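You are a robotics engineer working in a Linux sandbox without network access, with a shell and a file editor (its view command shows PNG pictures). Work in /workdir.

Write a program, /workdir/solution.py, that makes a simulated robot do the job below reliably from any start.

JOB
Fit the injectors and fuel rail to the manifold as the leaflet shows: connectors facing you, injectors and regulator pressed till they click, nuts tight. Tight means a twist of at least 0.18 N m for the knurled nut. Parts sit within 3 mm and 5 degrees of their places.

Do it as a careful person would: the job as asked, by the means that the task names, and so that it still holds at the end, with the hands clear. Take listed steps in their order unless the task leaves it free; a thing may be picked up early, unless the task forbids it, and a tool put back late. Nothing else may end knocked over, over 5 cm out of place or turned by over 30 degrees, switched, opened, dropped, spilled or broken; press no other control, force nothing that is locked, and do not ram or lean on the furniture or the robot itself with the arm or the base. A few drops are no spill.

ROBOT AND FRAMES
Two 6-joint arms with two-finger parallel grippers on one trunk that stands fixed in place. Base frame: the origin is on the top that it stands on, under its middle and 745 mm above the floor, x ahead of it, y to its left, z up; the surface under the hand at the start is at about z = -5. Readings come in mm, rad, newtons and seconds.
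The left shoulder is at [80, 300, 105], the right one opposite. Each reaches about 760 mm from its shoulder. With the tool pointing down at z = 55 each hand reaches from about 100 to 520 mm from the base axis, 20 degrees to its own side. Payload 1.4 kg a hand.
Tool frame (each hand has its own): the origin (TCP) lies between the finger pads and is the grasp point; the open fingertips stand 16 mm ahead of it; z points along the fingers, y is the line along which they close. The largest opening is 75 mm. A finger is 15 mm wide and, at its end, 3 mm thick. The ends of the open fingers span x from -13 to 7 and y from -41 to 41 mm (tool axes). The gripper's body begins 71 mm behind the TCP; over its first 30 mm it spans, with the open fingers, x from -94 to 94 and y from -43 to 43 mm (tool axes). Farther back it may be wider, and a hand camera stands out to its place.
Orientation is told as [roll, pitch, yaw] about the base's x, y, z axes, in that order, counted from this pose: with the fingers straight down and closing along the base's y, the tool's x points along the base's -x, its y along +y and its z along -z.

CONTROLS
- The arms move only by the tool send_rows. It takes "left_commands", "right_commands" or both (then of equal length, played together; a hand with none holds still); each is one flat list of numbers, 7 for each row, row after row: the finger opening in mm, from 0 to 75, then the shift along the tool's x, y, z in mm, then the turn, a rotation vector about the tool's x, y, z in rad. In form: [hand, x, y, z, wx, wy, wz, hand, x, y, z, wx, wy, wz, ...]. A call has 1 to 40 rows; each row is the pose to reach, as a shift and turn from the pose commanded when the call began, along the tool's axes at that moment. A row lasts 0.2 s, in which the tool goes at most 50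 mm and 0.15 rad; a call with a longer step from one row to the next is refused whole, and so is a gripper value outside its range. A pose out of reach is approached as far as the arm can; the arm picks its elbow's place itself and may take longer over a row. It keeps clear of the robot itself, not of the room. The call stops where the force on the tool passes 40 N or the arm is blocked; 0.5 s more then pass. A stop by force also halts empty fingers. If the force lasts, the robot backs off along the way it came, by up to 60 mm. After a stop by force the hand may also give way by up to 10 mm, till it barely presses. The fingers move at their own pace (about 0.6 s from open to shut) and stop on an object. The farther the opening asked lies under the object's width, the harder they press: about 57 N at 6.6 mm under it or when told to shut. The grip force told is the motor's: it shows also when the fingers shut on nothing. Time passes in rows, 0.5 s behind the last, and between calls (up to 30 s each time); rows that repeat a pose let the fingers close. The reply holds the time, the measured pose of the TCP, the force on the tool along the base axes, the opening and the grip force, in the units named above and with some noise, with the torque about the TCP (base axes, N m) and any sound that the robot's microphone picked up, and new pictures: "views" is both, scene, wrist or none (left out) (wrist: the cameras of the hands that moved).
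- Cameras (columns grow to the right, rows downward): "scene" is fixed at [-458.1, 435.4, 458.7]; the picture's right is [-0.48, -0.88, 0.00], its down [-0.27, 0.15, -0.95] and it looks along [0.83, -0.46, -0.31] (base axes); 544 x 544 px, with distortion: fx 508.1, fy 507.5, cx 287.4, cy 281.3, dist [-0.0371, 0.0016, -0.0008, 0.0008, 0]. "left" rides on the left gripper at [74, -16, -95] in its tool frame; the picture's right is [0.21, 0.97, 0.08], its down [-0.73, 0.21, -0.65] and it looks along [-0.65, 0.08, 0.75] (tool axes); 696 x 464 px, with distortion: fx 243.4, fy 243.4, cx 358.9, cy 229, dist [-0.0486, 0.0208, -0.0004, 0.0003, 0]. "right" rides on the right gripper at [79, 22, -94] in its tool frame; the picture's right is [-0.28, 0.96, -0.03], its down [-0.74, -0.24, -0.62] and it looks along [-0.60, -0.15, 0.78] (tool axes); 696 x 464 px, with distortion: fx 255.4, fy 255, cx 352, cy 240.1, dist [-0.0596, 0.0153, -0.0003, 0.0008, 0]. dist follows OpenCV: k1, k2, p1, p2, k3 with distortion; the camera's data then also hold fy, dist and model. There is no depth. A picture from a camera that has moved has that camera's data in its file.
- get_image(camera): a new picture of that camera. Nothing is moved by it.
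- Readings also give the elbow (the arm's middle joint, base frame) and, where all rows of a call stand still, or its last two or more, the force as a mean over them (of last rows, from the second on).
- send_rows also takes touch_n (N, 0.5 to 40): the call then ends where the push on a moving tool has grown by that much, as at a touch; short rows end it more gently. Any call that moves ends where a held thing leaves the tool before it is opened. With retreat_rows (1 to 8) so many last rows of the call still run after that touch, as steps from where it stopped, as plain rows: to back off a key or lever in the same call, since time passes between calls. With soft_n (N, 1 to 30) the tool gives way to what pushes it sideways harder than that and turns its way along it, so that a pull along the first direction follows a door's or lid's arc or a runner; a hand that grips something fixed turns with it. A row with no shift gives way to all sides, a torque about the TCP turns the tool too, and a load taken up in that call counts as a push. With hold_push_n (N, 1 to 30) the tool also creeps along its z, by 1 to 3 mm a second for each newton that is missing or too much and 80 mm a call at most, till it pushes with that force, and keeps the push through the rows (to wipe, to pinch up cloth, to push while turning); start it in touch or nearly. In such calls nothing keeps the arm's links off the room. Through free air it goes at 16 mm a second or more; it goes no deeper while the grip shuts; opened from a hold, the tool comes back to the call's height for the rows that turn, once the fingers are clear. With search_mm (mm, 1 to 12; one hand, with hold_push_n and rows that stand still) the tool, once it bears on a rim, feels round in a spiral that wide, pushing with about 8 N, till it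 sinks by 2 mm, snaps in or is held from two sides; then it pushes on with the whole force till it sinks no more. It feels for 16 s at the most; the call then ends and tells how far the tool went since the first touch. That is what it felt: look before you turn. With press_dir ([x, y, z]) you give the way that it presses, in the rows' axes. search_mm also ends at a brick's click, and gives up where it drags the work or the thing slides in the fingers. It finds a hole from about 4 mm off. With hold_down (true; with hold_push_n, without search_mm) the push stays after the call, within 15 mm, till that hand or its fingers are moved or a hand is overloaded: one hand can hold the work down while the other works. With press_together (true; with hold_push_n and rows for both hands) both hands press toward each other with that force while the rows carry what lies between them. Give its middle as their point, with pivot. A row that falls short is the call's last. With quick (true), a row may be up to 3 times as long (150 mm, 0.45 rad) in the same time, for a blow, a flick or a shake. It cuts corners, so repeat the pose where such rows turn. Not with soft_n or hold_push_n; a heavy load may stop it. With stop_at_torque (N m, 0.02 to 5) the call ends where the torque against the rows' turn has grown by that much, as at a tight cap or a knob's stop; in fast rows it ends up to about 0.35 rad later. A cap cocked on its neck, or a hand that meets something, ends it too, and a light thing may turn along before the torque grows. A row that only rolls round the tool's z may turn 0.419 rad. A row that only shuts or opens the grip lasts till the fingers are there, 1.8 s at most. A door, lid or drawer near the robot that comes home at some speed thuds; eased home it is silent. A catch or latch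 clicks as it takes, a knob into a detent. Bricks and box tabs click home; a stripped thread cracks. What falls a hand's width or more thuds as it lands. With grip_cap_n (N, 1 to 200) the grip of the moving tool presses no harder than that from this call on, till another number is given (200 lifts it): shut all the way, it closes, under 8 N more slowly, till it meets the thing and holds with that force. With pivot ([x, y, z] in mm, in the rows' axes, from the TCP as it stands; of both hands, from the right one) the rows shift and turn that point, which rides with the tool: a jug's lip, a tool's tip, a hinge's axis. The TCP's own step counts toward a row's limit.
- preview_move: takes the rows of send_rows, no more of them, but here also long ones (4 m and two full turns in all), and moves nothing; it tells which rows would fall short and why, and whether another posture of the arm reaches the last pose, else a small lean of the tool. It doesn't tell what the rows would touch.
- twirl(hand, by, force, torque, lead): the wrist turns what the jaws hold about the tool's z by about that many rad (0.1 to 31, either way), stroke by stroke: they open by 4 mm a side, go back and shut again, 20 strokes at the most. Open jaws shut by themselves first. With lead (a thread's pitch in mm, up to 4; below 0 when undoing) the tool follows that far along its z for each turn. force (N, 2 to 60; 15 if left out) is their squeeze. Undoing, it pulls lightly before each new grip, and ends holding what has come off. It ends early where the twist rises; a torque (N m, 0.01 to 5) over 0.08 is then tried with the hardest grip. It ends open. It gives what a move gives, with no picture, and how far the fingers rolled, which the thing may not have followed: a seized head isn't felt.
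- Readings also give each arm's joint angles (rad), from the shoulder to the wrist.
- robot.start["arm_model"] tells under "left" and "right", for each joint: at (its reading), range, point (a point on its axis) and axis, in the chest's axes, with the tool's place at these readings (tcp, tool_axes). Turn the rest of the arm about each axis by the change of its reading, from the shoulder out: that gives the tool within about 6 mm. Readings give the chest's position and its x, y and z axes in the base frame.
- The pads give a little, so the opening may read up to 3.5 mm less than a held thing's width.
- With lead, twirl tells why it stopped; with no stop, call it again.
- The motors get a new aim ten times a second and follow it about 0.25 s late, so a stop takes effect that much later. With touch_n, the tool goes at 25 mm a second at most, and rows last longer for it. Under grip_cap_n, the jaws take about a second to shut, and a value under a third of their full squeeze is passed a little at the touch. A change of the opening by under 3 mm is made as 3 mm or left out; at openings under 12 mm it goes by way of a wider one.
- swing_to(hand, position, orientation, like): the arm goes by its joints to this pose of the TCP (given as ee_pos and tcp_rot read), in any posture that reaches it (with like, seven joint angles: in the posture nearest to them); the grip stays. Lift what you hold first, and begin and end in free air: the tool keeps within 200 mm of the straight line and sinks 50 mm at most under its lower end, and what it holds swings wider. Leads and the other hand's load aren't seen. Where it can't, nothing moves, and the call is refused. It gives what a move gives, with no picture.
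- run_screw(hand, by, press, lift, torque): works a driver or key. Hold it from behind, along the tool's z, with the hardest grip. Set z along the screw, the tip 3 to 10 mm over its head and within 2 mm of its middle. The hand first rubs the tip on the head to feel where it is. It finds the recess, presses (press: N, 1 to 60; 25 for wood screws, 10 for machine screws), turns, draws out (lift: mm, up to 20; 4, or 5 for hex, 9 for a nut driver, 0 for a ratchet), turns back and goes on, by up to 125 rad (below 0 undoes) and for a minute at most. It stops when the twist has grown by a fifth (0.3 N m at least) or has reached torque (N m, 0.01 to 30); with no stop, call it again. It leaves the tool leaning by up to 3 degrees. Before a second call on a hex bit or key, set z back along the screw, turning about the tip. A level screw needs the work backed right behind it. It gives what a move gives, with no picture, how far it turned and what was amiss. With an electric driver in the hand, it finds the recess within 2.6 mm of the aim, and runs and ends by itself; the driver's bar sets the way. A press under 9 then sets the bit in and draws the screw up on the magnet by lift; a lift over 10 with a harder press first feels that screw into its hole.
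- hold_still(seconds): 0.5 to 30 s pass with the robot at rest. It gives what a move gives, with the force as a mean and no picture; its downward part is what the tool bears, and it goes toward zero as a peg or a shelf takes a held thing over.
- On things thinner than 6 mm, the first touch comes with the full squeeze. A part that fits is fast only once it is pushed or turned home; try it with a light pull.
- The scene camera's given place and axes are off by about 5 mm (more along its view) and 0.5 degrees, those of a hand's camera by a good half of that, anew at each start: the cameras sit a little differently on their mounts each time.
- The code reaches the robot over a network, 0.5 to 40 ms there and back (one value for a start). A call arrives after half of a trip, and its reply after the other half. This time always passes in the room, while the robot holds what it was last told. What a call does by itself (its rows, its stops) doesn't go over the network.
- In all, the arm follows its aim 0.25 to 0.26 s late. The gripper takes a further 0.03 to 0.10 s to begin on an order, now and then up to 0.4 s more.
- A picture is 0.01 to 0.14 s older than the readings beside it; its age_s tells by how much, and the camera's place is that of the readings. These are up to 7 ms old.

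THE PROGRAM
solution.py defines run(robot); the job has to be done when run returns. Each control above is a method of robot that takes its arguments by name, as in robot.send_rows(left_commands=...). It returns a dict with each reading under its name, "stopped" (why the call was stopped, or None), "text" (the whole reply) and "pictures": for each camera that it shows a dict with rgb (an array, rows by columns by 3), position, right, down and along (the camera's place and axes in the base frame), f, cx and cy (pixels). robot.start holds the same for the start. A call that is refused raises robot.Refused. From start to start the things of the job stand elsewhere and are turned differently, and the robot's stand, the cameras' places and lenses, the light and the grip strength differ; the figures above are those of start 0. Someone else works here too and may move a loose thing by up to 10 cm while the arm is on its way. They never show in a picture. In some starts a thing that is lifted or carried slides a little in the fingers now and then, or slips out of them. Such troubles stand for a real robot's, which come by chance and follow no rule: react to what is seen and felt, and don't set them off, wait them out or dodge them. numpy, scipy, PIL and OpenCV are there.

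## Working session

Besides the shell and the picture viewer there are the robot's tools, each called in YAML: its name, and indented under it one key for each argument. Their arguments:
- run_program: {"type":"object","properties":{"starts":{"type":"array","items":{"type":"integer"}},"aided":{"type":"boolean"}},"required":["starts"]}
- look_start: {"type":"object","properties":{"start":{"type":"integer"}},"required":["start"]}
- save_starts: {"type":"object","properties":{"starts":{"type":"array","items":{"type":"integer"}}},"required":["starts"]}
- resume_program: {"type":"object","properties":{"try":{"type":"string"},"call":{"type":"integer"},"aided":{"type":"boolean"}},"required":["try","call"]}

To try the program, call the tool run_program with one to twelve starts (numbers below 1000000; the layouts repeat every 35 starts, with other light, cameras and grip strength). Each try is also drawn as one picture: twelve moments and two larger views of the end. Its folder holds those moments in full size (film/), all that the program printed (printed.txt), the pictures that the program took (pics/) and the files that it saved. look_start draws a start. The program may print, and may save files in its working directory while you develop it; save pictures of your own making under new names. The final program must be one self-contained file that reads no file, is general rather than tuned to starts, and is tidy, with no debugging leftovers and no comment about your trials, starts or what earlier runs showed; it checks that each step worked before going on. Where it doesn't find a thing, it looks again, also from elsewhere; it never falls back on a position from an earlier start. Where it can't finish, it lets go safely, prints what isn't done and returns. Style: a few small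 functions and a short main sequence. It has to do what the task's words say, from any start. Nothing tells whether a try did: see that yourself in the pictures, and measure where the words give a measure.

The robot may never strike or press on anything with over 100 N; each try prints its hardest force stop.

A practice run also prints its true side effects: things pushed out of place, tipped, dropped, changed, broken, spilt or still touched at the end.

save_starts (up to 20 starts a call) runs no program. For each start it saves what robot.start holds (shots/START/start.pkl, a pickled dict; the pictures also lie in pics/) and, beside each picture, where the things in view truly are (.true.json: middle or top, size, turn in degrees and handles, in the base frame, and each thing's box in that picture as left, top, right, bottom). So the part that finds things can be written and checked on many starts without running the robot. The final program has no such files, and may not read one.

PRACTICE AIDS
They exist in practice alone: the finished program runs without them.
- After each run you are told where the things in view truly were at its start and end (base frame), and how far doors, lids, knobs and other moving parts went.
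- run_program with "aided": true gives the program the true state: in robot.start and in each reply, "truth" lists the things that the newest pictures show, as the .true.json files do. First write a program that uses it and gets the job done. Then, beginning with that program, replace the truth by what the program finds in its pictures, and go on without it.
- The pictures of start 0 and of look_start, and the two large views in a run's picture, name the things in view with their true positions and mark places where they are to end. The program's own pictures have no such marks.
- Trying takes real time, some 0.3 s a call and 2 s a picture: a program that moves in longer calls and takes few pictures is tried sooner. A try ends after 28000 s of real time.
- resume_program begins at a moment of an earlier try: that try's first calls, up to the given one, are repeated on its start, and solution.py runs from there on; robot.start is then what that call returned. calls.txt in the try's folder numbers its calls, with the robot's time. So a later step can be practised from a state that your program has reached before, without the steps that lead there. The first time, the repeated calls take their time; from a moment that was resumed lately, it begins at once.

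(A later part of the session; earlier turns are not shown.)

```bash
cd /workdir && cat src/j_bench.py src/k_grip.py
```

```text
# ---------------------------------------------------------------- what stands where

class Thing:
    def __init__(self, kind, t):
        self.kind, self.pose, self.fitted, self.fast, self.mishaps = kind, t, False, False, 0

    @property
    def shape(self):
        return self.kind.shape.moved(self.pose)

    @property
    def middle(self):
        return apply(self.pose, [self.kind.middle])[0]


class Bench:
    """The arms, and all that is known of the things round them."""

    def __init__(self, arms):
        pictures = survey(arms)
        points = calibrate(arms, pictures)
        self.arms, self.things = arms, []
        self.manifold, support, self.scale = find_manifold(pictures)
        if support < 0.3:
            raise Mishap("the manifold was not found")
        balance_colours(arms, pictures, self.manifold, self.scale)
        self.kinds, self.block = make_kinds(self.scale), MANIFOLD.moved(scale=self.scale)
        self.fixed = [self.block.moved(self.manifold), find_leaflet(points, self.manifold), find_neighbours(pictures), TRUNK]
        self.take_stock(pictures)
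        for p in pictures: keep(p, 'cal')  # DBG

    def site(self, at, z):
        """The pose at a place of the manifold's drawing."""
        return self.manifold @ pose(self.scale * np.array([*at, z]))

    def other(self, arm):
        return self.arms[arm is self.arms[0]]

    def screens(self, *but):
        held = [arm.part for arm in self.arms]
        return self.fixed + [thing.shape for thing in self.things if thing not in [*but, *held]]

    def solid(self, arm, *but):
        """All that an arm has to keep clear of."""
        return sum(self.screens(*but), arm_shape(self.other(arm), self.other(arm).joints))

    def take_stock(self, pictures, near=None):
        """Looks for the things that are missing: first for clear sightings, then for fainter and tumbled ones."""
        for least, tumbled in (0.8, False), (0.7, False), (0.68, True), (0.6, False), (0.58, True):
            for kind in self.kinds.values():
                wanted = kind.count - sum(thing.kind is kind for thing in self.things)
                if wanted and kind.name == "rail":
                    self.things += [Thing(kind, t) for t, support in find_rail(pictures, kind.shape, self.scale, self.screens())[:1]
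                                    if support > least * kind.support]
                elif wanted:
                    self.things += [Thing(kind, t) for t in sightings(kind, pictures, self.screens(), wanted, least, tumbled, near)]
        log('stock', *[f'{t.kind.name}{t.middle.round()}' for t in self.things])  # DBG

    def travel(self, arm, goal, opening=None):
        """Takes an arm and its load to a posture, round whatever is in the way."""
        arm.trim, arm.bias = np.eye(4), arm.bias * bool(arm.part)
        if not arm.aim_known:
            arm.recall_aim()
        load = apply(arm.grip, arm.part.kind.shape.skin(7)) if arm.part else np.zeros((0, 3))
        postures = route(arm, goal, arm.width, self.solid(arm), load)
        log('  travel', arm.name, len(postures), goal)  # DBG
        arm.glide(arm.motors_for(postures) + arm.bias, speed=30 if arm.part else 40, rest=1)
        if opening and abs(opening - arm.width) > 2:
            arm.play([arm.aim], opening)

    def park(self, arm):
        if norm((arm.aim - PARK) * LEVERS) > 30:
            self.travel(arm, arm.true_joints(PARK, 0))

    def view(self, arms, points, but=(), other_eyes=()):
        """Has the arms in turn take pictures of the points, each from another side, as far as they can."""
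        pictures = []
        for arm in arms:
            goal = viewpoint(arm, points, self.solid(arm), self.solid(arm, *but), [*other_eyes, *(p.eye for p in pictures)])
            with contextlib.suppress(Mishap):
                self.travel(arm, goal)
                pictures.append(arm.look())
        return pictures

    def register(self, picture):
        """Corrects a picture's pose, and for now its arm's, by where it shows the manifold."""
        other = self.other(picture.arm)
        screens = self.screens()[len(self.fixed):] + [arm_shape(other, other.joints)]
        twists = leeway(self.manifold, 1.5, 0.005, picture.tool[:3, 3])
        seen, support, _ = fit(self.block, self.manifold, [picture], twists, screens, 60, 12)
        log('    register', picture.arm.name, '%.2f' % support, twist_between(picture.tool, self.manifold @ inverse(seen) @ picture.tool) * [1, 1, 1, 1e3, 1e3, 1e3])  # DBG
        if support > 0.25:
            picture.arm.trim = self.manifold @ inverse(seen) @ picture.arm.trim
            picture.locate()
        return picture

    def refit(self, thing, pictures, shift=2.0, tumbled=False):
        """Brings a thing's pose up to date, and tells whether the pictures show it near there."""
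        screens = self.screens(thing)
        t, support, _ = fit(thing.kind.shape, thing.pose, pictures, thing.kind.leeway(thing.pose, shift, tumbled), screens, 40, 12)
        worth = merit(thing.kind, t, support, pictures)
        log('    refit', thing.kind.name, '%.2f %.2f' % (support, worth), twist_between(thing.pose, t) * [1, 1, 1, 57, 57, 57])  # DBG
        snap('refit', thing.kind, t, pictures, screens)  # DBG
        if worth > 0.45:
            thing.pose = t
        return worth > 0.45

    def search(self, place):
        """Looks round a place from several sides for things that are missing."""
        for arm in self.arms:
            self.park(arm)
        arm = min(self.arms, key=lambda arm: norm(arm.base - place))
        pictures = self.view([arm] * 4, place * [1, 1, 0] + 10 * Z + 100 * circle(12))
        if pictures:
            self.take_stock(pictures, place)

    def loose(self, name):
        """The things of a kind that are not fitted yet; if none is known, the whole bench is searched."""
        for x, y in [*itertools.product((400, 200, 570), (100, -100, 300, -300, 470, -470))] * 2:
            things = [thing for thing in self.things if thing.kind.name == name and not thing.fitted]
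            if things:
                return things
            self.search(np.array([x, y, 0.0]))
        raise Mishap(f"no {name} was found")


# ---------------------------------------------------------------- taking and carrying

# Holds of each kind: the point gripped, how far ahead of the TCP it lies, the width there and a cost.
HOLDS = {"seal": [((0, 0, 5.5), 16, 20, 0)],
         "spacer": [((0, 0, 54), 8, 18.8, 0)],
         "injector": [((0, 0, 78), 11, 12, 0), ((0, 0, 28), 11, 19, 0.7)],
         "nut": [((0, 0, 5.5), 16, 25.6, 0)],
         "regulator": [((0, 0, 37.5), 9, 31.4, 0), ((0, 0, 41), 10, 31.4, 0.3), ((0, 0, 27), 6, 40, 1.5)],
         "rail": [((0, y, 23), 8, 17.6, abs(y + 10) / 30) for y in (-10, 15, -35)]}
SQUEEZE = {"seal": 7, "spacer": 35, "injector": 45, "nut": 25, "regulator": 45, "rail": 200}
PITCHES, YAWS, HOVER = np.radians(np.arange(-112.5, 113, 7.5)), np.radians(np.arange(0, 360, 7.5)), 40


class Grips:
    """All the tool poses, in a thing's own frame, in which the fingers may close on it: by hold, pitch and yaw."""

    def __init__(self, kind, scale):
        points, depths, widths, costs = map(np.array, zip(*HOLDS[kind.name]))
        turns = pose(axes=about(Z, YAWS) @ about(Y, PITCHES[:, None]) @ DOWN)
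        self.tools = pose(scale * points)[:, None, None] @ turns @ pose(-depths[:, None] * Z - 0.5 * X)[:, None, None]
        self.widths = scale * widths
        self.openings = self.widths + 12
        fits = [kind.shape.gap(apply(tools, hand_balls(round(width + 1.5))[:, :3]), 1).min(-1) > 0
                for tools, width in zip(self.tools, self.widths)]
        self.frees = np.array([kind.shape.gap(apply(shifted(tools, [[[10 * Z]], [[20 * Z]], [[35 * Z]]]), hand_balls(round(opening))[::3, :3]), 2)
                               .min((0, -1)) > 1 for tools, opening in zip(self.tools, self.openings)])
        flat = kind.name in ("seal", "nut", "rail")
        self.costs = np.where(fits, costs[:, None, None] + (3 if flat else 0.4) * PITCHES[:, None] ** 2, np.inf)


grips_for = functools.lru_cache(maxsize=None)(Grips)


def tool_costs(arm, tools, opening, solid, lift, wanted=True):
    """How awkward it is to come down to each tool pose from so far above; infinite where it can't be done."""
    q = arm.joints_for(shifted(tools, np.array([0, 0.2, 0.55, 1]).reshape(-1, *[1] * (tools.ndim - 1)) * lift * Z))
    margins = arm.margin(q).min(0)
    lowest = apply(tools, np.vstack((fingers(round(opening)) + PALM).solids))[..., 2].min(-1)
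    costs = np.where((margins > 0.025) & (lowest > -0.5) & wanted, 4 * np.maximum(0.2 - margins, 0), np.inf)
    costs += 2 * np.nan_to_num(np.maximum(0.7 - q[0, ..., 2], 0))
    for level in q:
        for batch in np.array_split(np.argwhere(np.isfinite(costs)), 1 + np.isfinite(costs).sum() // 300):
            if len(batch):
                gaps, heights = clearance(arm, level[tuple(batch.T)], opening, solid, most=6)
                costs[tuple(batch.T)] += np.where((gaps > 0.8) & (heights > -0.6), 0.04 * np.maximum(6 - gaps, 0) ** 2, np.inf)
    return costs


def yaw_costs(kind, exact):
    """The cost of putting a thing down turned about its axis, by yaw at taking and yaw at putting."""
    turns = abs((YAWS - YAWS[:, None] + np.pi) % (2 * np.pi) - np.pi)
    return 0 * turns if kind.round else np.where(turns < 0.01, 0, np.inf) if exact else 0.3 * turns


class Transfer:
    """The ways in which one arm can take a thing from where it lies."""

    def __init__(self, bench, arm, thing, start):
        self.arm, self.kind, self.grips = arm, thing.kind, grips_for(thing.kind, bench.scale)
        other = bench.other(arm)
        self.solid = sum(bench.screens(thing), arm_shape(other, other.true_joints(PARK, 0)))
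        self.taking = self.costs(start, HOVER, np.isfinite(self.grips.costs)) + self.grips.costs

    def costs(self, t, lift, wanted):
        tools = t @ self.grips.tools
        wanted = wanted & (abs(tools[..., 2, 1]) < 0.45)
        return 4 * abs(tools[..., 2, 1]) + [tool_costs(self.arm, tools[k], opening, self.solid, lift, wanted[k])
                                            for k, opening in enumerate(self.grips.openings)]

    def to(self, place, lift, exact):
        """The cheapest way to a place: cost, arm, number of the hold, tool in the thing's frame, and the thing's pose there."""
        turning = yaw_costs(self.kind, exact)
        taking = np.where(self.grips.frees | (place[2, 2] < 0.9), self.taking, np.inf)[..., None] + turning
        total = taking + self.costs(place, lift, np.isfinite(taking.min(-2)))[..., None, :]
        hold, pitch, taken, put = np.unravel_index(total.argmin(), total.shape)
        tools = self.grips.tools[hold, pitch]
        return total.min(), self.arm, hold, tools[taken], place @ tools[put] @ inverse(tools[taken])


def cheapest(transfers, place, lift, exact):
    return min((transfer.to(place, lift, exact) for transfer in transfers), key=lambda way: way[0])


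def free_places(bench, thing):
    """Resting poses on the bench with room round them, the roomiest and handiest first."""
    spots = RANDOM.uniform([150, -420, 0], [420, 420, 0], (600, 3))
    rests = np.array(thing.kind.rests)[RANDOM.integers(len(thing.kind.rests), size=600)]
    places = pose(spots, about(Z, RANDOM.uniform(-np.pi, np.pi, 600))) @ rests
    room = sum(bench.screens(thing), Shape()).gap(apply(places, thing.kind.shape.skin(10)), 50).min(1)
    return places[[k for k in np.argsort(abs(spots[:, 1]) / 12 - room) if room[k] > 12]]


def plan(bench, thing, place, lift):
    """A way to the place or, failing that, to a spot on the bench from which there is one. Tells which it is."""
    transfers, exact = [Transfer(bench, arm, thing, thing.pose) for arm in bench.arms], thing.kind.name == "rail"
    best = cheapest(transfers, place, lift, exact) if place is not None else (np.inf,)
    least, direct, tried = best[0] - 2.5, True, 0
    for spot in free_places(bench, thing)[:60] if least > 1.5 else []:
        there = cheapest(transfers, spot, HOVER, True)
        if there[0] < least:
            on = [Transfer(bench, arm, thing, there[4]) for arm in bench.arms] if place is not None else []
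            cost, tried = there[0] + (min(cheapest(on, place, lift, exact)[0], 20) if on else 0), tried + 1
            if cost < least:
                least, best, direct = cost, there, False
            if tried >= (6 if least < 20 else 20):
                break
    if np.isinf(best[0]):
        raise Mishap(f"no hand can take the {thing.kind.name}")
    log('plan', thing.kind.name, thing.middle, 'direct' if direct else 'relay', '%.2f' % best[0], best[1].name, 'hold', best[2], 'pitch %.0f' % np.degrees(np.arctan2(best[3][2, 0], -best[3][2, 2])), best[4][:3, 3])  # DBG
    return direct, *best[1:]


class Moved(Mishap):
    """A thing is not where it was."""


def take(bench, arm, thing, hold, tool):
    """Looks at a thing from just above it, grips it and lifts it."""
    grips, expected = grips_for(thing.kind, bench.scale), thing.pose
    bench.park(bench.other(arm))
    bench.travel(arm, arm.joints_for(shifted(thing.pose @ tool, HOVER * Z)), grips.openings[hold])
    if not bench.refit(thing, [arm.look()]):
        raise Moved(f"the {thing.kind.name} is gone")
    if norm((thing.pose @ tool - expected @ tool)[:3, 3]) > 5:
        raise Mishap(f"the {thing.kind.name} has shifted")
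    arm.settle(shifted(thing.pose @ tool, 14 * Z), 1.5)
    arm.settle(thing.pose @ tool, 1.2, tries=3, speed=5)
    arm.set_jaws(0, SQUEEZE[thing.kind.name])
    log('  grip', thing.kind.name, 'width', arm.width, 'of %.1f' % grips.widths[hold], arm.reply[arm.name + '_finger_force'], 'off', (inverse(thing.pose @ tool) @ arm.tool)[:3, 3])  # DBG
    if not (-9 if thing.kind.name == "seal" else -4.5) < arm.width - grips.widths[hold] < 3:
        arm.set_jaws(grips.openings[hold])
        arm.rise(HOVER)
        raise Mishap(f"the fingers missed the {thing.kind.name}")
    slid = (inverse(arm.tool) @ thing.pose @ tool)[:3, 3] * [1, 0, 1]
    arm.part = thing
    arm.grip = arm.first_grip = shifted(inverse(tool), slid)
    arm.rise(HOVER)


def let_go(arm):
    arm.part.pose, arm.part = arm.held, None
    arm.trace(arm.tool)
    arm.set_jaws(arm.width + 13)
    arm.bias = np.zeros(6)
    arm.rise(60)


def sight(bench, arm):
    """Measures with both cameras how a thing that is held over the manifold sits in the hand."""
    kind, pictures = arm.part.kind, [bench.register(hand.look()) for hand in bench.arms]
    screens = bench.screens() + [(fingers(round(arm.width)) + PALM + PALM.moved(pose([-3, 0, 6]))).moved(arm.tool)]
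    first, pads, across, fits = arm.tool @ arm.first_grip, apply(arm.tool, [10 * Z])[0], arm.first_grip[1] * [1, 1, 1, 0], []
    squash = np.eye(4) - np.outer(across, across) * (1 - (arm.width + 1) / (20 * bench.scale) if kind.name == "seal" else 0)
    for slide, tries, worth in (2.5, 60, 1), (6, 200, 0.75):
        twists = leeway(first, [slide, 0.5, slide], [0.012, 0.025 * slide, 0.012], pads, arm.tool[:3, :3])
        t, support, _ = fit(kind.shape, first @ squash, pictures, twists, screens, tries, 7 + 2 * slide)
        fits.append((worth * support, t @ np.linalg.inv(squash)))
        if support > 0.8 * kind.support:
            break
    support, t = max(fits, key=lambda one: one[0])
    log('    sight', kind.name, '%.2f' % support, len(fits), (twist_between(arm.held, t).reshape(2, 3) @ arm.tool[:3, :3] * [[1], [57]]).ravel())  # DBG
    snap('sight', kind, t @ squash, pictures, screens)  # DBG
    if support > 0.4 * kind.support:
        arm.grip = inverse(arm.tool) @ t


def put_down(bench, arm, place):
    thing, tool = arm.part, place @ inverse(arm.grip)
    bench.travel(arm, arm.joints_for(shifted(tool, HOVER * Z)))
    arm.settle(shifted(tool, 8 * Z), 2)
    arm.trace(shifted(tool, -1.5 * Z), speed=3)
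    let_go(arm)
    thing.pose = place


def bring(bench, thing, place, lift):
    """Carries a thing to so far above a place, by way of the bench if need be. Returns the arm and the pose to reach."""
    for _ in range(4):
        direct, arm, hold, tool, goal = plan(bench, thing, place, lift)
        take(bench, arm, thing, hold, tool)
        if direct:
            bench.travel(arm, arm.joints_for(shifted(goal @ tool, lift * Z)))
            return arm, goal
        put_down(bench, arm, goal)
    raise Mishap(f"the {thing.kind.name} can't be brought to its place")
```

```bash
cd /workdir && cat src/l_job.py dbg.py build.py p10.py p12.py lg vw.py ed.py dev.py
```

```text
# ---------------------------------------------------------------- fitting the parts

# Heights in the manifold's drawing: of the seat's rim, below which the part has entered, and of its end place;
# then how far off the middle it may be when it has entered, and the push with which it is set in.
Seat = collections.namedtuple("Seat", "rim entered end play push")
SEATS = {"seal": Seat(4, 6, 0, 1.6, 0), "spacer": Seat(STUD_TOP, 93, 4, 3, 1), "injector": Seat(9.6, 7.3, -8.8, 2.5, 8),
         "rail": Seat(STUD_TOP - 6, 87, 63.5, 3, 10), "nut": Seat(STUD_TOP, 95, 74, 2, 2), "regulator": Seat(110, 107.5, 98, 2.5, 8)}


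def offset(site, t):
    """How far a pose is off a site: sideways, upward, by tilt and by turn."""
    local = inverse(site) @ t
    return norm(local[:2, 3]), local[2, 3], np.arccos(min(local[2, 2], 1)), np.arctan2(local[1, 0], local[0, 0])


def inspect(bench, arm, thing):
    """Measures with both cameras where a thing is on the manifold."""
    pictures = bench.view([arm, bench.other(arm)], apply(thing.pose, thing.kind.shape.skin(7)), [thing])
    if not bench.refit(thing, [bench.register(picture) for picture in pictures], tumbled=True):
        raise Moved(f"the {thing.kind.name} is not where it was put")


def watch(bench, arm):
    """Brings the other hand's camera to where it sees the held thing, from another side than this hand's."""
    points = apply(arm.held, arm.part.kind.shape.skin(7) * [1.15, 1.15, 1])
    bench.view([bench.other(arm)], points[points[:, 2] < np.median(points[:, 2])], [arm.part],
               apply(arm.tool, [arm.mount[:3, 3], 999 * Y]))


def feel_in(bench, arm, goal, seat):
    """Lowers the held thing into the mouth of its seat; if it lands on the rim, measures and tries again."""
    rim, entered = (np.array(seat[:2]) - seat.end) * bench.scale
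    for attempt in range(12):
        if arm.settle(shifted(goal, (rim + 9) * Z) @ inverse(arm.grip), 2, arm.grip[:3, 3]) > 5:
            break
        if attempt % 4 == 0:
            watch(bench, arm)
        sight(bench, arm)
        if not attempt: save_state(bench, 'over ' + arm.part.kind.name)  # DBG
        tool = shifted(goal, RANDOM.normal(size=3) * [1, 1, 0] * min(0.15 * attempt, 0.8)) @ inverse(arm.grip)
        arm.settle(shifted(tool, (rim + 3.5) * Z), 1.1, arm.grip[:3, 3], 3, 3)
        before = (arm.held - goal)[:3, 3] - rim * Z  # DBG
        arm.trace(shifted(tool, (entered - 4) * Z), speed=1.5)
        felt = (arm.held - goal)[:3, 3] - rim * Z  # DBG
        if offset(goal, arm.held)[1] < entered + 1:
            sight(bench, arm)
        aside, height, _, _ = offset(goal, arm.held)
        log('    feel', before, '->', felt, 'seen', (arm.held - goal)[:3, 3] - rim * Z, arm.reply[arm.name + '_ft_force'], true(arm.part, arm))  # DBG
        if aside < seat.play and height < entered:
            return
        arm.rise(rim + 6 - height)
    raise Mishap(f"the {arm.part.kind.name} doesn't go in")


def press(arm, force, point, tool=None):
    """Goes down to a tool pose while it presses at a point, and eases off again. Tells whether it clicked."""
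    tool = arm.tool if tool is None else tool
    arm.trace(shifted(tool, -Z), speed=(norm((tool - arm.tool)[:3, 3]) + 1) / 12, lean=arm.lean(-force * Z, point))
    clicked = arm.heard_click()
    log('    press', force, (arm.tool - tool)[:3, 3], arm.reply[arm.name + '_ft_force'], clicked)  # DBG
    arm.play(np.linspace(arm.aim, arm.motors + arm.bias, 5)[1:])
    return clicked or arm.heard_click()


def set_in(bench, thing, site):
    """Brings a thing to its site and sets it in far enough to stay there."""
    seat = SEATS[thing.kind.name]
    arm, goal = bring(bench, thing, site, (seat.rim - seat.end) * bench.scale + 18)
    feel_in(bench, arm, goal, seat)
    save_state(bench, 'in ' + thing.kind.name)  # DBG
    if seat.push:
        bench.park(bench.other(arm))
        thing.fast = press(arm, seat.push, goal[:3, 3], goal @ inverse(arm.grip))
    let_go(arm)
    return arm


def reach(bench, thing, force=0.0, turn=0.0):
    """Brings a hand over a thing that it can press with the force and turn. Returns arm, hold, tool and possible turn."""
    ways, step = [], YAWS[1] * np.sign(turn)
    for arm in bench.arms:
        transfer = Transfer(bench, arm, thing, thing.pose)
        q = np.nan_to_num(arm.joints_for(thing.pose @ transfer.grips.tools))
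        lean = -force * arm.jacobian(q, thing.middle)[..., 2, :] / STIFFNESS / 1000
        costs = worst = transfer.taking + 3 * norm(lean) + 30 * np.maximum(0.02 - arm.margin(q + lean), 0)
        for count in range(min(int(np.ceil(abs(turn) / YAWS[1])), 28) + 1):
            worst = np.maximum(worst, np.roll(costs, -count * int(np.sign(turn)), -1))
            total = worst + norm((q - arm.joints) * LEVERS) / 1000 + 3 * max(abs(turn) - abs(count * step), 0)
            best = np.unravel_index(total.argmin(), total.shape)
            ways.append((total[best], arm, best[0], transfer.grips.tools[best], min(turn, count * step, key=abs)))
    cost, arm, hold, tool, turn = min(ways, key=lambda way: way[0])
    if np.isinf(cost):
        raise Mishap(f"no hand can get at the {thing.kind.name}")
    log('  reach', thing.kind.name, '%.2f' % cost, arm.name, 'hold', hold, 'pitch %.0f' % np.degrees(np.arctan2(tool[2, 0], -tool[2, 2])), 'turn %.0f' % np.degrees(turn))  # DBG
    bench.park(bench.other(arm))
    bench.travel(arm, arm.joints_for(shifted(thing.pose @ tool, HOVER * Z)), grips_for(thing.kind, bench.scale).openings[hold])
    bench.register(arm.look())
    return arm, hold, tool, turn


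def push_seal(bench, thing, site):
    """Pushes a seal that lies on its ring down into it, with the fingertips."""
    thing.pose = shifted(site, Z)
    arm, _, tool, _ = reach(bench, thing, 20)
    arm.opening = 4
    arm.settle(shifted(thing.pose @ tool, 13 * Z), 1.2)
    press(arm, 18, thing.middle, shifted(thing.pose @ tool, 2 * Z))
    arm.rise(HOVER)
    return arm


def close_on(bench, thing, site, force, turn):
    """Grips a thing that stands in its seat. Returns the arm, its pose with the thing upright, and the possible turn."""
    leaning, (_, height, _, yaw) = thing.pose, offset(site, thing.pose)
    thing.pose = site @ pose(height * Z, about(Z, yaw))
    arm, _, tool, turn = reach(bench, thing, force, turn)
    near = pose((leaning @ tool)[:3, 3], (thing.pose @ tool)[:3, :3])
    arm.settle(shifted(near, 20 * Z), 1.5)
    arm.settle(near, 1.5, tries=2, speed=5)
    arm.set_jaws(0)
    return arm, thing.pose @ tool, turn


def swivel(arm, tool, axis, angle, sink=0.0, **options):
    """Takes the hand from a tool pose round the z axis of another pose."""
    shares = np.linspace(0, 1, 2 + int(abs(angle) / 0.12))[1:]
    tools = axis @ pose(-np.outer(shares * sink, Z), about(Z, shares * angle)) @ inverse(axis) @ tool
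    arm.trace(*tools, speed=44, **options)
    return tools[-1]


def click_in(bench, thing, site):
    """Turns a thing in its seat the right way round, and then presses it till it clicks."""
    _, height, _, yaw = offset(site, thing.pose)
    wanted, home = 0 if thing.kind.round or abs(yaw) < 0.03 else -yaw, thing.fast and height < 1.5
    arm, tool, turn = close_on(bench, thing, site, 0 if home else 28, wanted)
    if turn:
        tool = swivel(arm, tool, site, turn)
        thing.pose = thing.pose @ pose(axes=about(Z, turn))
    if turn == wanted and not home:
        thing.fast = any(press(arm, force, site[:3, 3], shifted(tool, -height * Z)) for force in (15, 22, 28, 34)) or thing.fast
        thing.pose = shifted(thing.pose, -height * Z)
    arm.set_jaws(arm.width + 14)
    arm.rise(HOVER)
    return arm


def recover(bench):
    """After a mishap, puts back what a hand still holds and gets the hands clear."""
    for arm in bench.arms:
        with contextlib.suppress(Mishap):
            if arm.part and arm.width > 4:
                arm.rise(HOVER)
                bench.park(bench.other(arm))
                put_down(bench, arm, arm.part.pose)
        with contextlib.suppress(Mishap):
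            if arm.part:
                let_go(arm)
            elif arm.tool[2, 3] < 200:
                arm.set_jaws(arm.width + 12)
                arm.rise(HOVER)


def install(bench, name, at, finish):
    """Works at one site until a part is seen to sit there as it should."""
    seat = SEATS[name]
    site = bench.site(at, seat.end)
    for _ in range(14):
        thing = min(bench.loose(name), key=lambda thing: norm((thing.pose - site)[:3, 3]) * (1 + thing.mishaps))
        aside, height, tilt, _ = offset(site, thing.pose)
        try:
            entered = aside < 3 and tilt < 0.25 and height < (seat.entered - seat.end) * bench.scale + 1
            inspect(bench, (finish if entered else set_in)(bench, thing, site), thing)
        except Mishap as mishap:
            log('MISHAP', mishap, traceback.extract_tb(mishap.__traceback__)[-2].name)  # DBG
            thing.mishaps += 1
            lost = isinstance(mishap, Moved) or any(arm.part and arm.width < 4 for arm in bench.arms)
            recover(bench)
            if lost:
                bench.things.remove(thing)
                bench.search(thing.middle)
            continue
        aside, height, tilt, yaw = offset(site, thing.pose)
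        log('  inspect', name, 'aside %.1f height %.1f tilt %.1f yaw %.1f' % (aside, height, 57.3 * tilt, 57.3 * yaw), thing.fast, true(thing))  # DBG
        thing.fitted = (aside < 2.5 and abs(height) < 1.5 and tilt < 0.07 and (thing.kind.round or abs(yaw) < 0.045)
                        and (thing.fast or name in ("seal", "spacer", "rail")))
        save_state(bench, ('done ' if thing.fitted else 'seen ') + name)  # DBG
        if thing.fitted:
            return
    raise Mishap(f"a {name} could not be fitted")

import pickle,time,os,base64,zlib,traceback
OUT=open('out.txt','w');CALLS=[0,0.0];T0=time.time();NS=[0];os.makedirs('s',exist_ok=True)
import collections
def log(*a): print('%d %.0f'%tuple(CALLS),*a,file=OUT,flush=True)
np.set_printoptions(suppress=True,linewidth=200,precision=2)
def slim(r): return {k:v for k,v in r.items() if k!='pictures'}
def pack(p,tag='',**kw): return dict(tag=tag,hand=p.arm.name,errors=p.arm.errors.copy(),foot=p.arm.foot,told_mount=p.arm.told_mount,gains=getattr(p.arm,'gains',None),jpg=cv2.imencode('.jpg',p.rgb,[1,97,cv2.IMWRITE_JPEG_SAMPLING_FACTOR,cv2.IMWRITE_JPEG_SAMPLING_FACTOR_444])[1],**{k:v for k,v in p.__dict__.items() if k in('opening','lens','distortion','motors','lag','pose','tool','joints')},**kw)
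LOG=[]
def keep(p,tag,**kw): LOG.append(pack(p,tag,**kw));return p
def dump(robot,**kw): pickle.dump((slim(robot.start),LOG,kw),open('log.pkl','wb'))
def vcrop(p,c,size,out=330,up=Z,gain=1.):
    z=unit(c-p.eye);x=unit(np.cross(z,up));y=np.cross(z,x);g=np.linspace(-size/2,size/2,out);U,V=np.meshgrid(g,g)
    uv=p.project(c+U[...,None]*x+V[...,None]*y).astype(np.float32);im=cv2.remap(p.rgb[...,::-1],uv[...,0],uv[...,1],cv2.INTER_CUBIC)
    if gain!=1: im=(255*(im/255.)**(1/gain)).astype(np.uint8)
    def f(P):
        d=np.asarray(P,float)-p.eye;d=d*(norm(c-p.eye)/(d@z))[...,None];return (np.stack([d@x,d@y],-1)/size+.5)*(out-1)
    return im,f
def snap(tag,kind,t,pictures,screens=()):
    ims=[];c=apply(t,[(kind.skin.min(0)+kind.skin.max(0))/2])[0]
    for p in pictures[:4]:
        im,f=vcrop(p,c,2*kind.radius+40,520 if kind.name=='rail' else 260,up=Z+.01*X,gain=1.2)
        for u in f(outline(kind.shape,t,p,screens)[0]): cv2.circle(im,tuple((np.clip(u,-999,999)*16).astype(int)),10,(255,0,255),-1,cv2.LINE_AA,4)
        cv2.putText(im,'%d %s %s'%(CALLS[0],tag,p.arm.name[0]),(3,14),0,.5,(0,255,255),1,cv2.LINE_AA);ims.append(im)
    if ims: cv2.imwrite('s/%04d_%s.jpg'%(CALLS[0],tag),np.hstack(ims))
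    if KEEP: pickle.dump((kind.name,t,[pack(p) for p in pictures]),open('s/%04d_%s.pkl'%(CALLS[0],tag),'wb'))
KEEP=True
STD=('stops so','t:','left_','right_','chest ','left joints','right joints')
class Spy:
    def __init__(s,robot): s.r=robot;s.start=robot.start;s.Refused=robot.Refused;s.truth=[]
    def __getattr__(s,n):
        f=getattr(s.r,n)
        def g(**k):
            try: r=f(**k)
            except s.Refused as e: log('!! refused',n,e);raise
            CALLS[0]+=1;CALLS[1]=r.get('t',CALLS[1]);s.truth=r.get('truth') or s.truth
            x=[l for l in r['text'].split('\n') if l and not l.startswith(STD)]
            if (x or r.get('stopped')) and n!='get_image': log('!!',n,r.get('stopped'),' | '.join(x)[:400])
            return r
        return g
def save_state(b,tag=''):
    S=dict(call=CALLS[0],manifold=b.manifold,scale=b.scale,fixed=[f.solids for f in b.fixed[1:3]],things=[(t.kind.name,{k:v for k,v in t.__dict__.items() if k!='kind'}) for t in b.things],
           arms=[dict({k:v for k,v in a.__dict__.items() if k not in('robot','reply','part')},part=b.things.index(a.part) if a.part else None,reply={k:v for k,v in a.reply.items() if k.startswith(('left_','right_'))}) for a in b.arms])
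    pickle.dump(S,open('s/%04d_state.pkl'%CALLS[0],'wb'));log('== state',tag,'cpu %.0f real %.0f'%(time.process_time(),time.time()-T0))
def load_state(S,robot):
    b=Bench.__new__(Bench);b.manifold,b.scale=S['manifold'],S['scale'];b.kinds=make_kinds(b.scale);b.block=MANIFOLD.moved(scale=b.scale)
    b.fixed=[b.block.moved(b.manifold),*map(Shape,S['fixed']),TRUNK];b.things=[];b.arms=[];CALLS[0]=S['call']
    for n,d in S['things']: t=Thing(b.kinds[n],d['pose']);t.__dict__.update(d);b.things.append(t)
    for d in S['arms']:
        a=Arm.__new__(Arm);a.__dict__.update(d);a.robot=robot;a.part=None if d['part'] is None else b.things[d['part']];b.arms.append(a)
        if robot: a.hear(robot.start)
    return b
def tr(robot,name,near=None):
    L=[t for t in robot.truth if name in t['name']]
    if near is not None: L=sorted(L,key=lambda t:norm(np.array(t['centre'])-near))[:1]
    return [(t['centre'],'tilt',t['tilt'],'yaw',t['yaw'],t['foot_top_z']) for t in L]
def shot(b,tag,c,size=70,arms=None):
    ims=[vcrop(a.look(),c,size,260,up=Z+.01*X,gain=1.2)[0] for a in arms or b.arms];cv2.putText(ims[0],'%d %s'%(CALLS[0],tag),(3,14),0,.5,(0,255,255),1,cv2.LINE_AA);cv2.imwrite('s/%04d_%s.jpg'%(CALLS[0],tag),np.hstack(ims))
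ROBOT=[None]
def begin(robot):
    ROBOT[0]=robot
    if STATE: return load_state(STATE,robot)
    arms=[Arm(robot,n) for n in('left','right')]
    for S in STATES:
        if all(abs(d['told_mount']-a.told_mount).max()<.6 for d,a in zip(S['arms'],arms)):
            for a in arms: a.glide([a.aim-[0,.25,0,0,0,0]],opening=0);a.recall_aim();a.glide([PARK])
            n=CALLS[0];b=load_state(S,robot);CALLS[0]=n
            for a in b.arms: a.hear(arms[1].reply)
            return b
    b=Bench(arms);save_state(b,'survey');dump(robot);LOG.clear();return b
def true(thing,arm=None):
    c=apply(arm.tool@arm.grip,[thing.kind.middle])[0] if arm and arm.part else thing.middle
    return tr(ROBOT[0],dict(injector='orange',rail='fuel',regulator='pressure').get(thing.kind.name,thing.kind.name),c) if ROBOT[0] else ''
# build.py [probe.py [state.pkl]] -> solution.py ; no args: final (DBG lines stripped)
import os,sys,glob,base64,zlib
s=''.join(open(f).read() for f in sorted(glob.glob('/workdir/src/*.py')))
if len(sys.argv)==1: s=''.join(l for l in s.splitlines(True) if not l.rstrip().endswith('# DBG'))
else:
    s+=open('/workdir/dbg.py').read()
    s+='STATE=%s\n'%('pickle.loads(zlib.decompress(base64.b64decode(%r)))'%base64.b64encode(zlib.compress(open(sys.argv[2],'rb').read())) if len(sys.argv)>2 else None)
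    s+='STATES=[%s]\n'%','.join('pickle.loads(zlib.decompress(base64.b64decode(%r)))'%base64.b64encode(zlib.compress(open(f,'rb').read())) for f in glob.glob('/workdir/st/*.pkl')*(len(sys.argv)==2 and 'FRESH' not in os.environ))
    s+=open(sys.argv[1]).read()
open('/workdir/solution.py','w').write(s);compile(s,'solution.py','exec');print(len(s.splitlines()),'lines')
def run(robot):
    robot=Spy(robot)
    try:
        b=begin(robot)
        for n,sites,f in(('seal',PORTS,push_seal),('spacer',STUDS,set_in),('injector',PORTS,click_in)):
            for at in sites:
                if not any(t.fitted and t.kind.name==n and offset(b.site(at,0),t.pose)[0]<9 for t in b.things): install(b,n,at,f)
        th=b.loose('rail')[0];site=b.site((0,0),63.5);inspect(b,set_in(b,th,site),th);log(offset(site,th.pose),true(th));save_state(b,'rail')
    except Exception: log(traceback.format_exc()[-600:])
def run(robot):
    robot=Spy(robot)
    try:
        b=begin(robot);site=b.site(STUDS[0],74);th=min(b.loose('nut'),key=lambda t:norm(t.middle-site[:3,3]))
        seat=Seat(STUD_TOP,98.5,74,1.5,2)
        for a in b.arms: b.park(a)
        a=b.arms[0];R=[];q=RANDOM.uniform([.6,-1,.8,-1,.4,-2],[2.2,1.4,3,1.5,2.7,2],(20000,6));q=q[a.margin(q)>.05];T=a.forward(q);q=q[(T[:,2,3]>10)&(T[:,2,3]<250)&(T[:,2,2]<-.2)&(T[:,0,3]>60)&(T[:,1,3]>-60)][:1500]
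        g=clearance(a,q,30,rod(58,0,70)+rod(28,0,900),most=100)[0];q=q[(g>0)&(g<70)][:200]
        for x in q:
            st=inverse(a.forward(a.aim))@a.forward(np.vstack([np.linspace(a.aim,np.r_[.3,x[1:]],4)[1:],np.linspace(np.r_[.3,x[1:]],x,4)[1:]]))
            try: R.append((x,robot.r.preview_move(left_commands=np.c_[[30]*6,st[:,:3,3],rotvec(st[:,:3,:3])].ravel().tolist())['text']));CALLS[0]+=1
            except robot.Refused as e: R.append((x,'REF'+str(e)))
        pickle.dump(R,open('prev.pkl','wb'))
        for k in range(3):
            th=max(b.loose('nut'),key=lambda t:t.middle[0])
            try: arm,goal=bring(b,th,site,(seat.rim-seat.end)*b.scale+18);break
            except Mishap: recover(b);b.things.remove(th);b.search(th.middle)
        feel_in(b,arm,goal,seat)
        def rep(tag): shot(b,tag,apply(site,[22*Z])[0],70);log(tag,(arm.held-goal)[:3,3] if arm.part else '',arm.reply[arm.name+'_ft_force'],arm.reply[arm.name+'_torque'],true(th,arm))
        rep('on');save_state(b,'on')
        press(arm,3,goal[:3,3],shifted(arm.tool,-8*Z));rep('p3')
        press(arm,5,goal[:3,3],shifted(arm.tool,-8*Z));rep('p5')
        let_go(arm);rep('free');inspect(b,arm,th);log(offset(site,th.pose));save_state(b,'free')
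        for k in range(3):
            arm,tool,turn=close_on(b,th,site,0,-3.5);rep('gripped');swivel(arm,tool,site,turn,1,lean=arm.lean(-3*Z,site[:3,3]));rep('turned');arm.set_jaws(arm.width+12);arm.rise(30)
        inspect(b,arm,th);log(offset(site,th.pose));save_state(b,'turned')
    except Exception: log(traceback.format_exc()[-600:])
#!/bin/bash
grep -v 'None stops so far' runs/$1/out.txt | awk -v a=${A:-0} '$1+0>=a || $1+0==0' | grep -E "${2:-MISHAP|!!|Error|Mishap}" | sed -E "s/'//g; s/\.0\b//g; s/ +/ /g; s/\[ /[/g; s/,//g; s/\(the readings.*//; s/; the commanded.*//" | cut -c1-${W:-170} | head -n ${N:-30}
# vw.py cols files... -> v/a.png (shelf packing to 1560 px wide)
import sys,cv2,numpy as np
k=float(sys.argv[1]);ims=[cv2.resize(cv2.imread(f),None,fx=k,fy=k,interpolation=cv2.INTER_AREA if k<1 else cv2.INTER_CUBIC) for f in sys.argv[2:]];W=max(1570,max(i.shape[1] for i in ims));x=y=h=0;P=[]
for i in ims:
    if x+i.shape[1]>W: x=0;y+=h+2;h=0
    P.append((x,y));x+=i.shape[1]+3;h=max(h,i.shape[0])
o=np.zeros((y+h,max(p[0]+i.shape[1] for p,i in zip(P,ims)),3),np.uint8)
for (x,y),i in zip(P,ims): o[y:y+i.shape[0],x:x+i.shape[1]]=i
cv2.imwrite('/workdir/v/a.png',o);print(o.shape)
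def sub(f,a,b):
    import glob
    f=glob.glob('/workdir/src/'+f+'_*')[0] if len(f)==1 else f
    s=open(f).read();assert s.count(a)==1,(f,a,s.count(a));open(f,'w').write(s.replace(a,b))
import os;os.environ.setdefault('OPENBLAS_NUM_THREADS','1')
import glob,pickle,sys,json,time,os
for _f in sorted(glob.glob('/workdir/src/*.py')): exec(compile(open(_f).read(),_f,'exec'))
from mont import mont
_d=os.getcwd();os.makedirs('/tmp/dev',exist_ok=True);os.chdir('/tmp/dev');exec(compile(open('/workdir/dbg.py').read(),'dbg.py','exec'));os.chdir(_d);OUT=sys.stdout
def snap(*a,**k): pass
np.set_printoptions(suppress=True,linewidth=200,precision=2)
class FakeRobot:
    def __init__(s,st): s.start=st
def load_log(d):
    st,LOG,kw=pickle.load(open(d if d.endswith('pkl') else d+'/log.pkl','rb'));arms={}
    for h in('left','right'):
        a=Arm.__new__(Arm);Chain.__init__(a,st,h);a.name=h;a.reply=st;a.part=a.grip=None;a.opening=0;arms[h]=a
    P=[]
    for l in LOG:
        p=unpack(l,arms[l['hand']]);p.arm.told_mount=l['told_mount'];p.arm.assume(np.r_[l['errors'],[0]*3][:30]);p.arm.foot=l.get('foot',p.arm.foot);P.append(p)
    return st,arms,P,kw
def vcrop(p,c,size,out=330,up=Z,gain=1.):
    z=unit(c-p.eye);x=unit(np.cross(z,up));y=np.cross(z,x);g=np.linspace(-size/2,size/2,out);U,V=np.meshgrid(g,g)
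    uv=p.project(c+U[...,None]*x+V[...,None]*y).astype(np.float32);im=cv2.remap(p.rgb[...,::-1],uv[...,0],uv[...,1],cv2.INTER_CUBIC)
    if gain!=1: im=(255*(im/255.)**(1/gain)).astype(np.uint8)
    def f(P):
        d=np.asarray(P,float)-p.eye;d=d*(norm(c-p.eye)/(d@z))[...,None];return (np.stack([d@x,d@y],-1)/size+.5)*(out-1)
    return im,f
def dline(im,a,b,col): cv2.line(im,tuple((np.clip(a,-2e3,2e3)*16).astype(int)),tuple((np.clip(b,-2e3,2e3)*16).astype(int)),col,1,cv2.LINE_AA,4)
def wire(im,f,shape,T,col):
    for c in shape.solids:
        h=ConvexHull(c);uv=f(apply(T,c))
        for k,s in enumerate(h.simplices):
            for m,nb in enumerate(h.neighbors[k]):
                if nb>k and h.equations[k,:3]@h.equations[nb,:3]<.9: a,b=np.delete(s,m);dline(im,uv[a],uv[b],col)
def show(shape,t,views,size=110,out=260,screens=(),gain=1.2,c=None):
    ims=[];c=apply(t,[np.vstack(shape.solids).mean(0)])[0] if c is None else c
    for p in views:
        im,f=vcrop(p,c,size,out,up=Z+.01*X,gain=gain);w=outline(shape,t,p,screens)[0]
        for u in f(w): cv2.circle(im,tuple((u*16).astype(int)),12,(255,0,255),-1,cv2.LINE_AA,4)
        ims.append(im)
    return ims
def setup(s):
    st,arms,P,kw=load_log(f'sv/{s}.pkl');P=[p for p in P if p.tag=='cal'];M,sc=pickle.load(open(f'sv/m{s}.pkl','rb'));balance_colours(arms.values(),P,M,sc)
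    return arms,P,M,sc,kw
def plot(series,w=390,h=260,lim=None,title=''):
    im=np.full((h,w,3),255,np.uint8);lo,hi=lim or (min(np.nanmin(s) for s in series),max(np.nanmax(s) for s in series));hi+=1e-9
    for s,c in zip(series,[(0,0,0),(0,0,220),(0,160,0),(220,0,0),(200,0,200),(0,160,200)]):
        p=np.c_[np.linspace(5,w-5,len(s)),h-8-(np.array(s)-lo)/(hi-lo)*(h-28)];cv2.polylines(im,[(p*16).astype(np.int32)],False,c,1,cv2.LINE_AA,4)
    cv2.putText(im,'%s %.2f..%.2f'%(title,lo,hi),(4,14),0,.45,(0,0,0),1,cv2.LINE_AA);im[-1]=im[:,-1]=0;return im
def unpack(l,arm):
    p=Picture.__new__(Picture);p.__dict__.update(l);p.arm=arm
    if 'jpg' in l: p.rgb=cv2.imdecode(l['jpg'],1)
    return p
def fake_bench(s):
    arms,P,M,sc,kw=setup(s);b=Bench.__new__(Bench);b.arms=list(arms.values());b.manifold,b.scale=M,sc;b.kinds=make_kinds(sc);b.block=MANIFOLD.moved(scale=sc)
    b.fixed=[b.block.moved(M),find_leaflet(kw['pts'],M),find_neighbours(P),TRUNK];b.things=[Thing(b.kinds[n],t) for n,f in pickle.load(open(f'sv/f{s}.pkl','rb')).items() for t in f]
    for a in b.arms: a.aim=a.motors=PARK.copy();a.aim_known=True;a.bias=np.zeros(6);a.reply={a.name+'_gripper_width':0.}
    return b
def load_snap(f,b):
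    n,t,L=pickle.load(open(f,'rb'));return b.kinds[n],t,[unpack(l,[a for a in b.arms if a.name==l['hand']][0]) for l in L]
def state(f): return load_state(pickle.load(open(f,'rb')),None)
def to_truth(b,s):
    from t1 import truth
    A=[];B=[];T=truth(s)
    for th in b.things:
        if th.kind.name in('seal','nut','spacer'):
            c=apply(th.pose,[(th.kind.skin.min(0)+th.kind.skin.max(0))/2])[0];L=[t['centre'] for t in T if th.kind.name in t['name']]
            u=min(L,key=lambda u:norm(u-c))
            if norm(u-c)<45: A.append(c);B.append(u)
    A=np.array(A);B=np.array(B);R=Rotation.align_vectors(B-B.mean(0),A-A.mean(0))[0].as_matrix();W=pose(B.mean(0)-R@A.mean(0),R);return W,apply(W,A)-B
```

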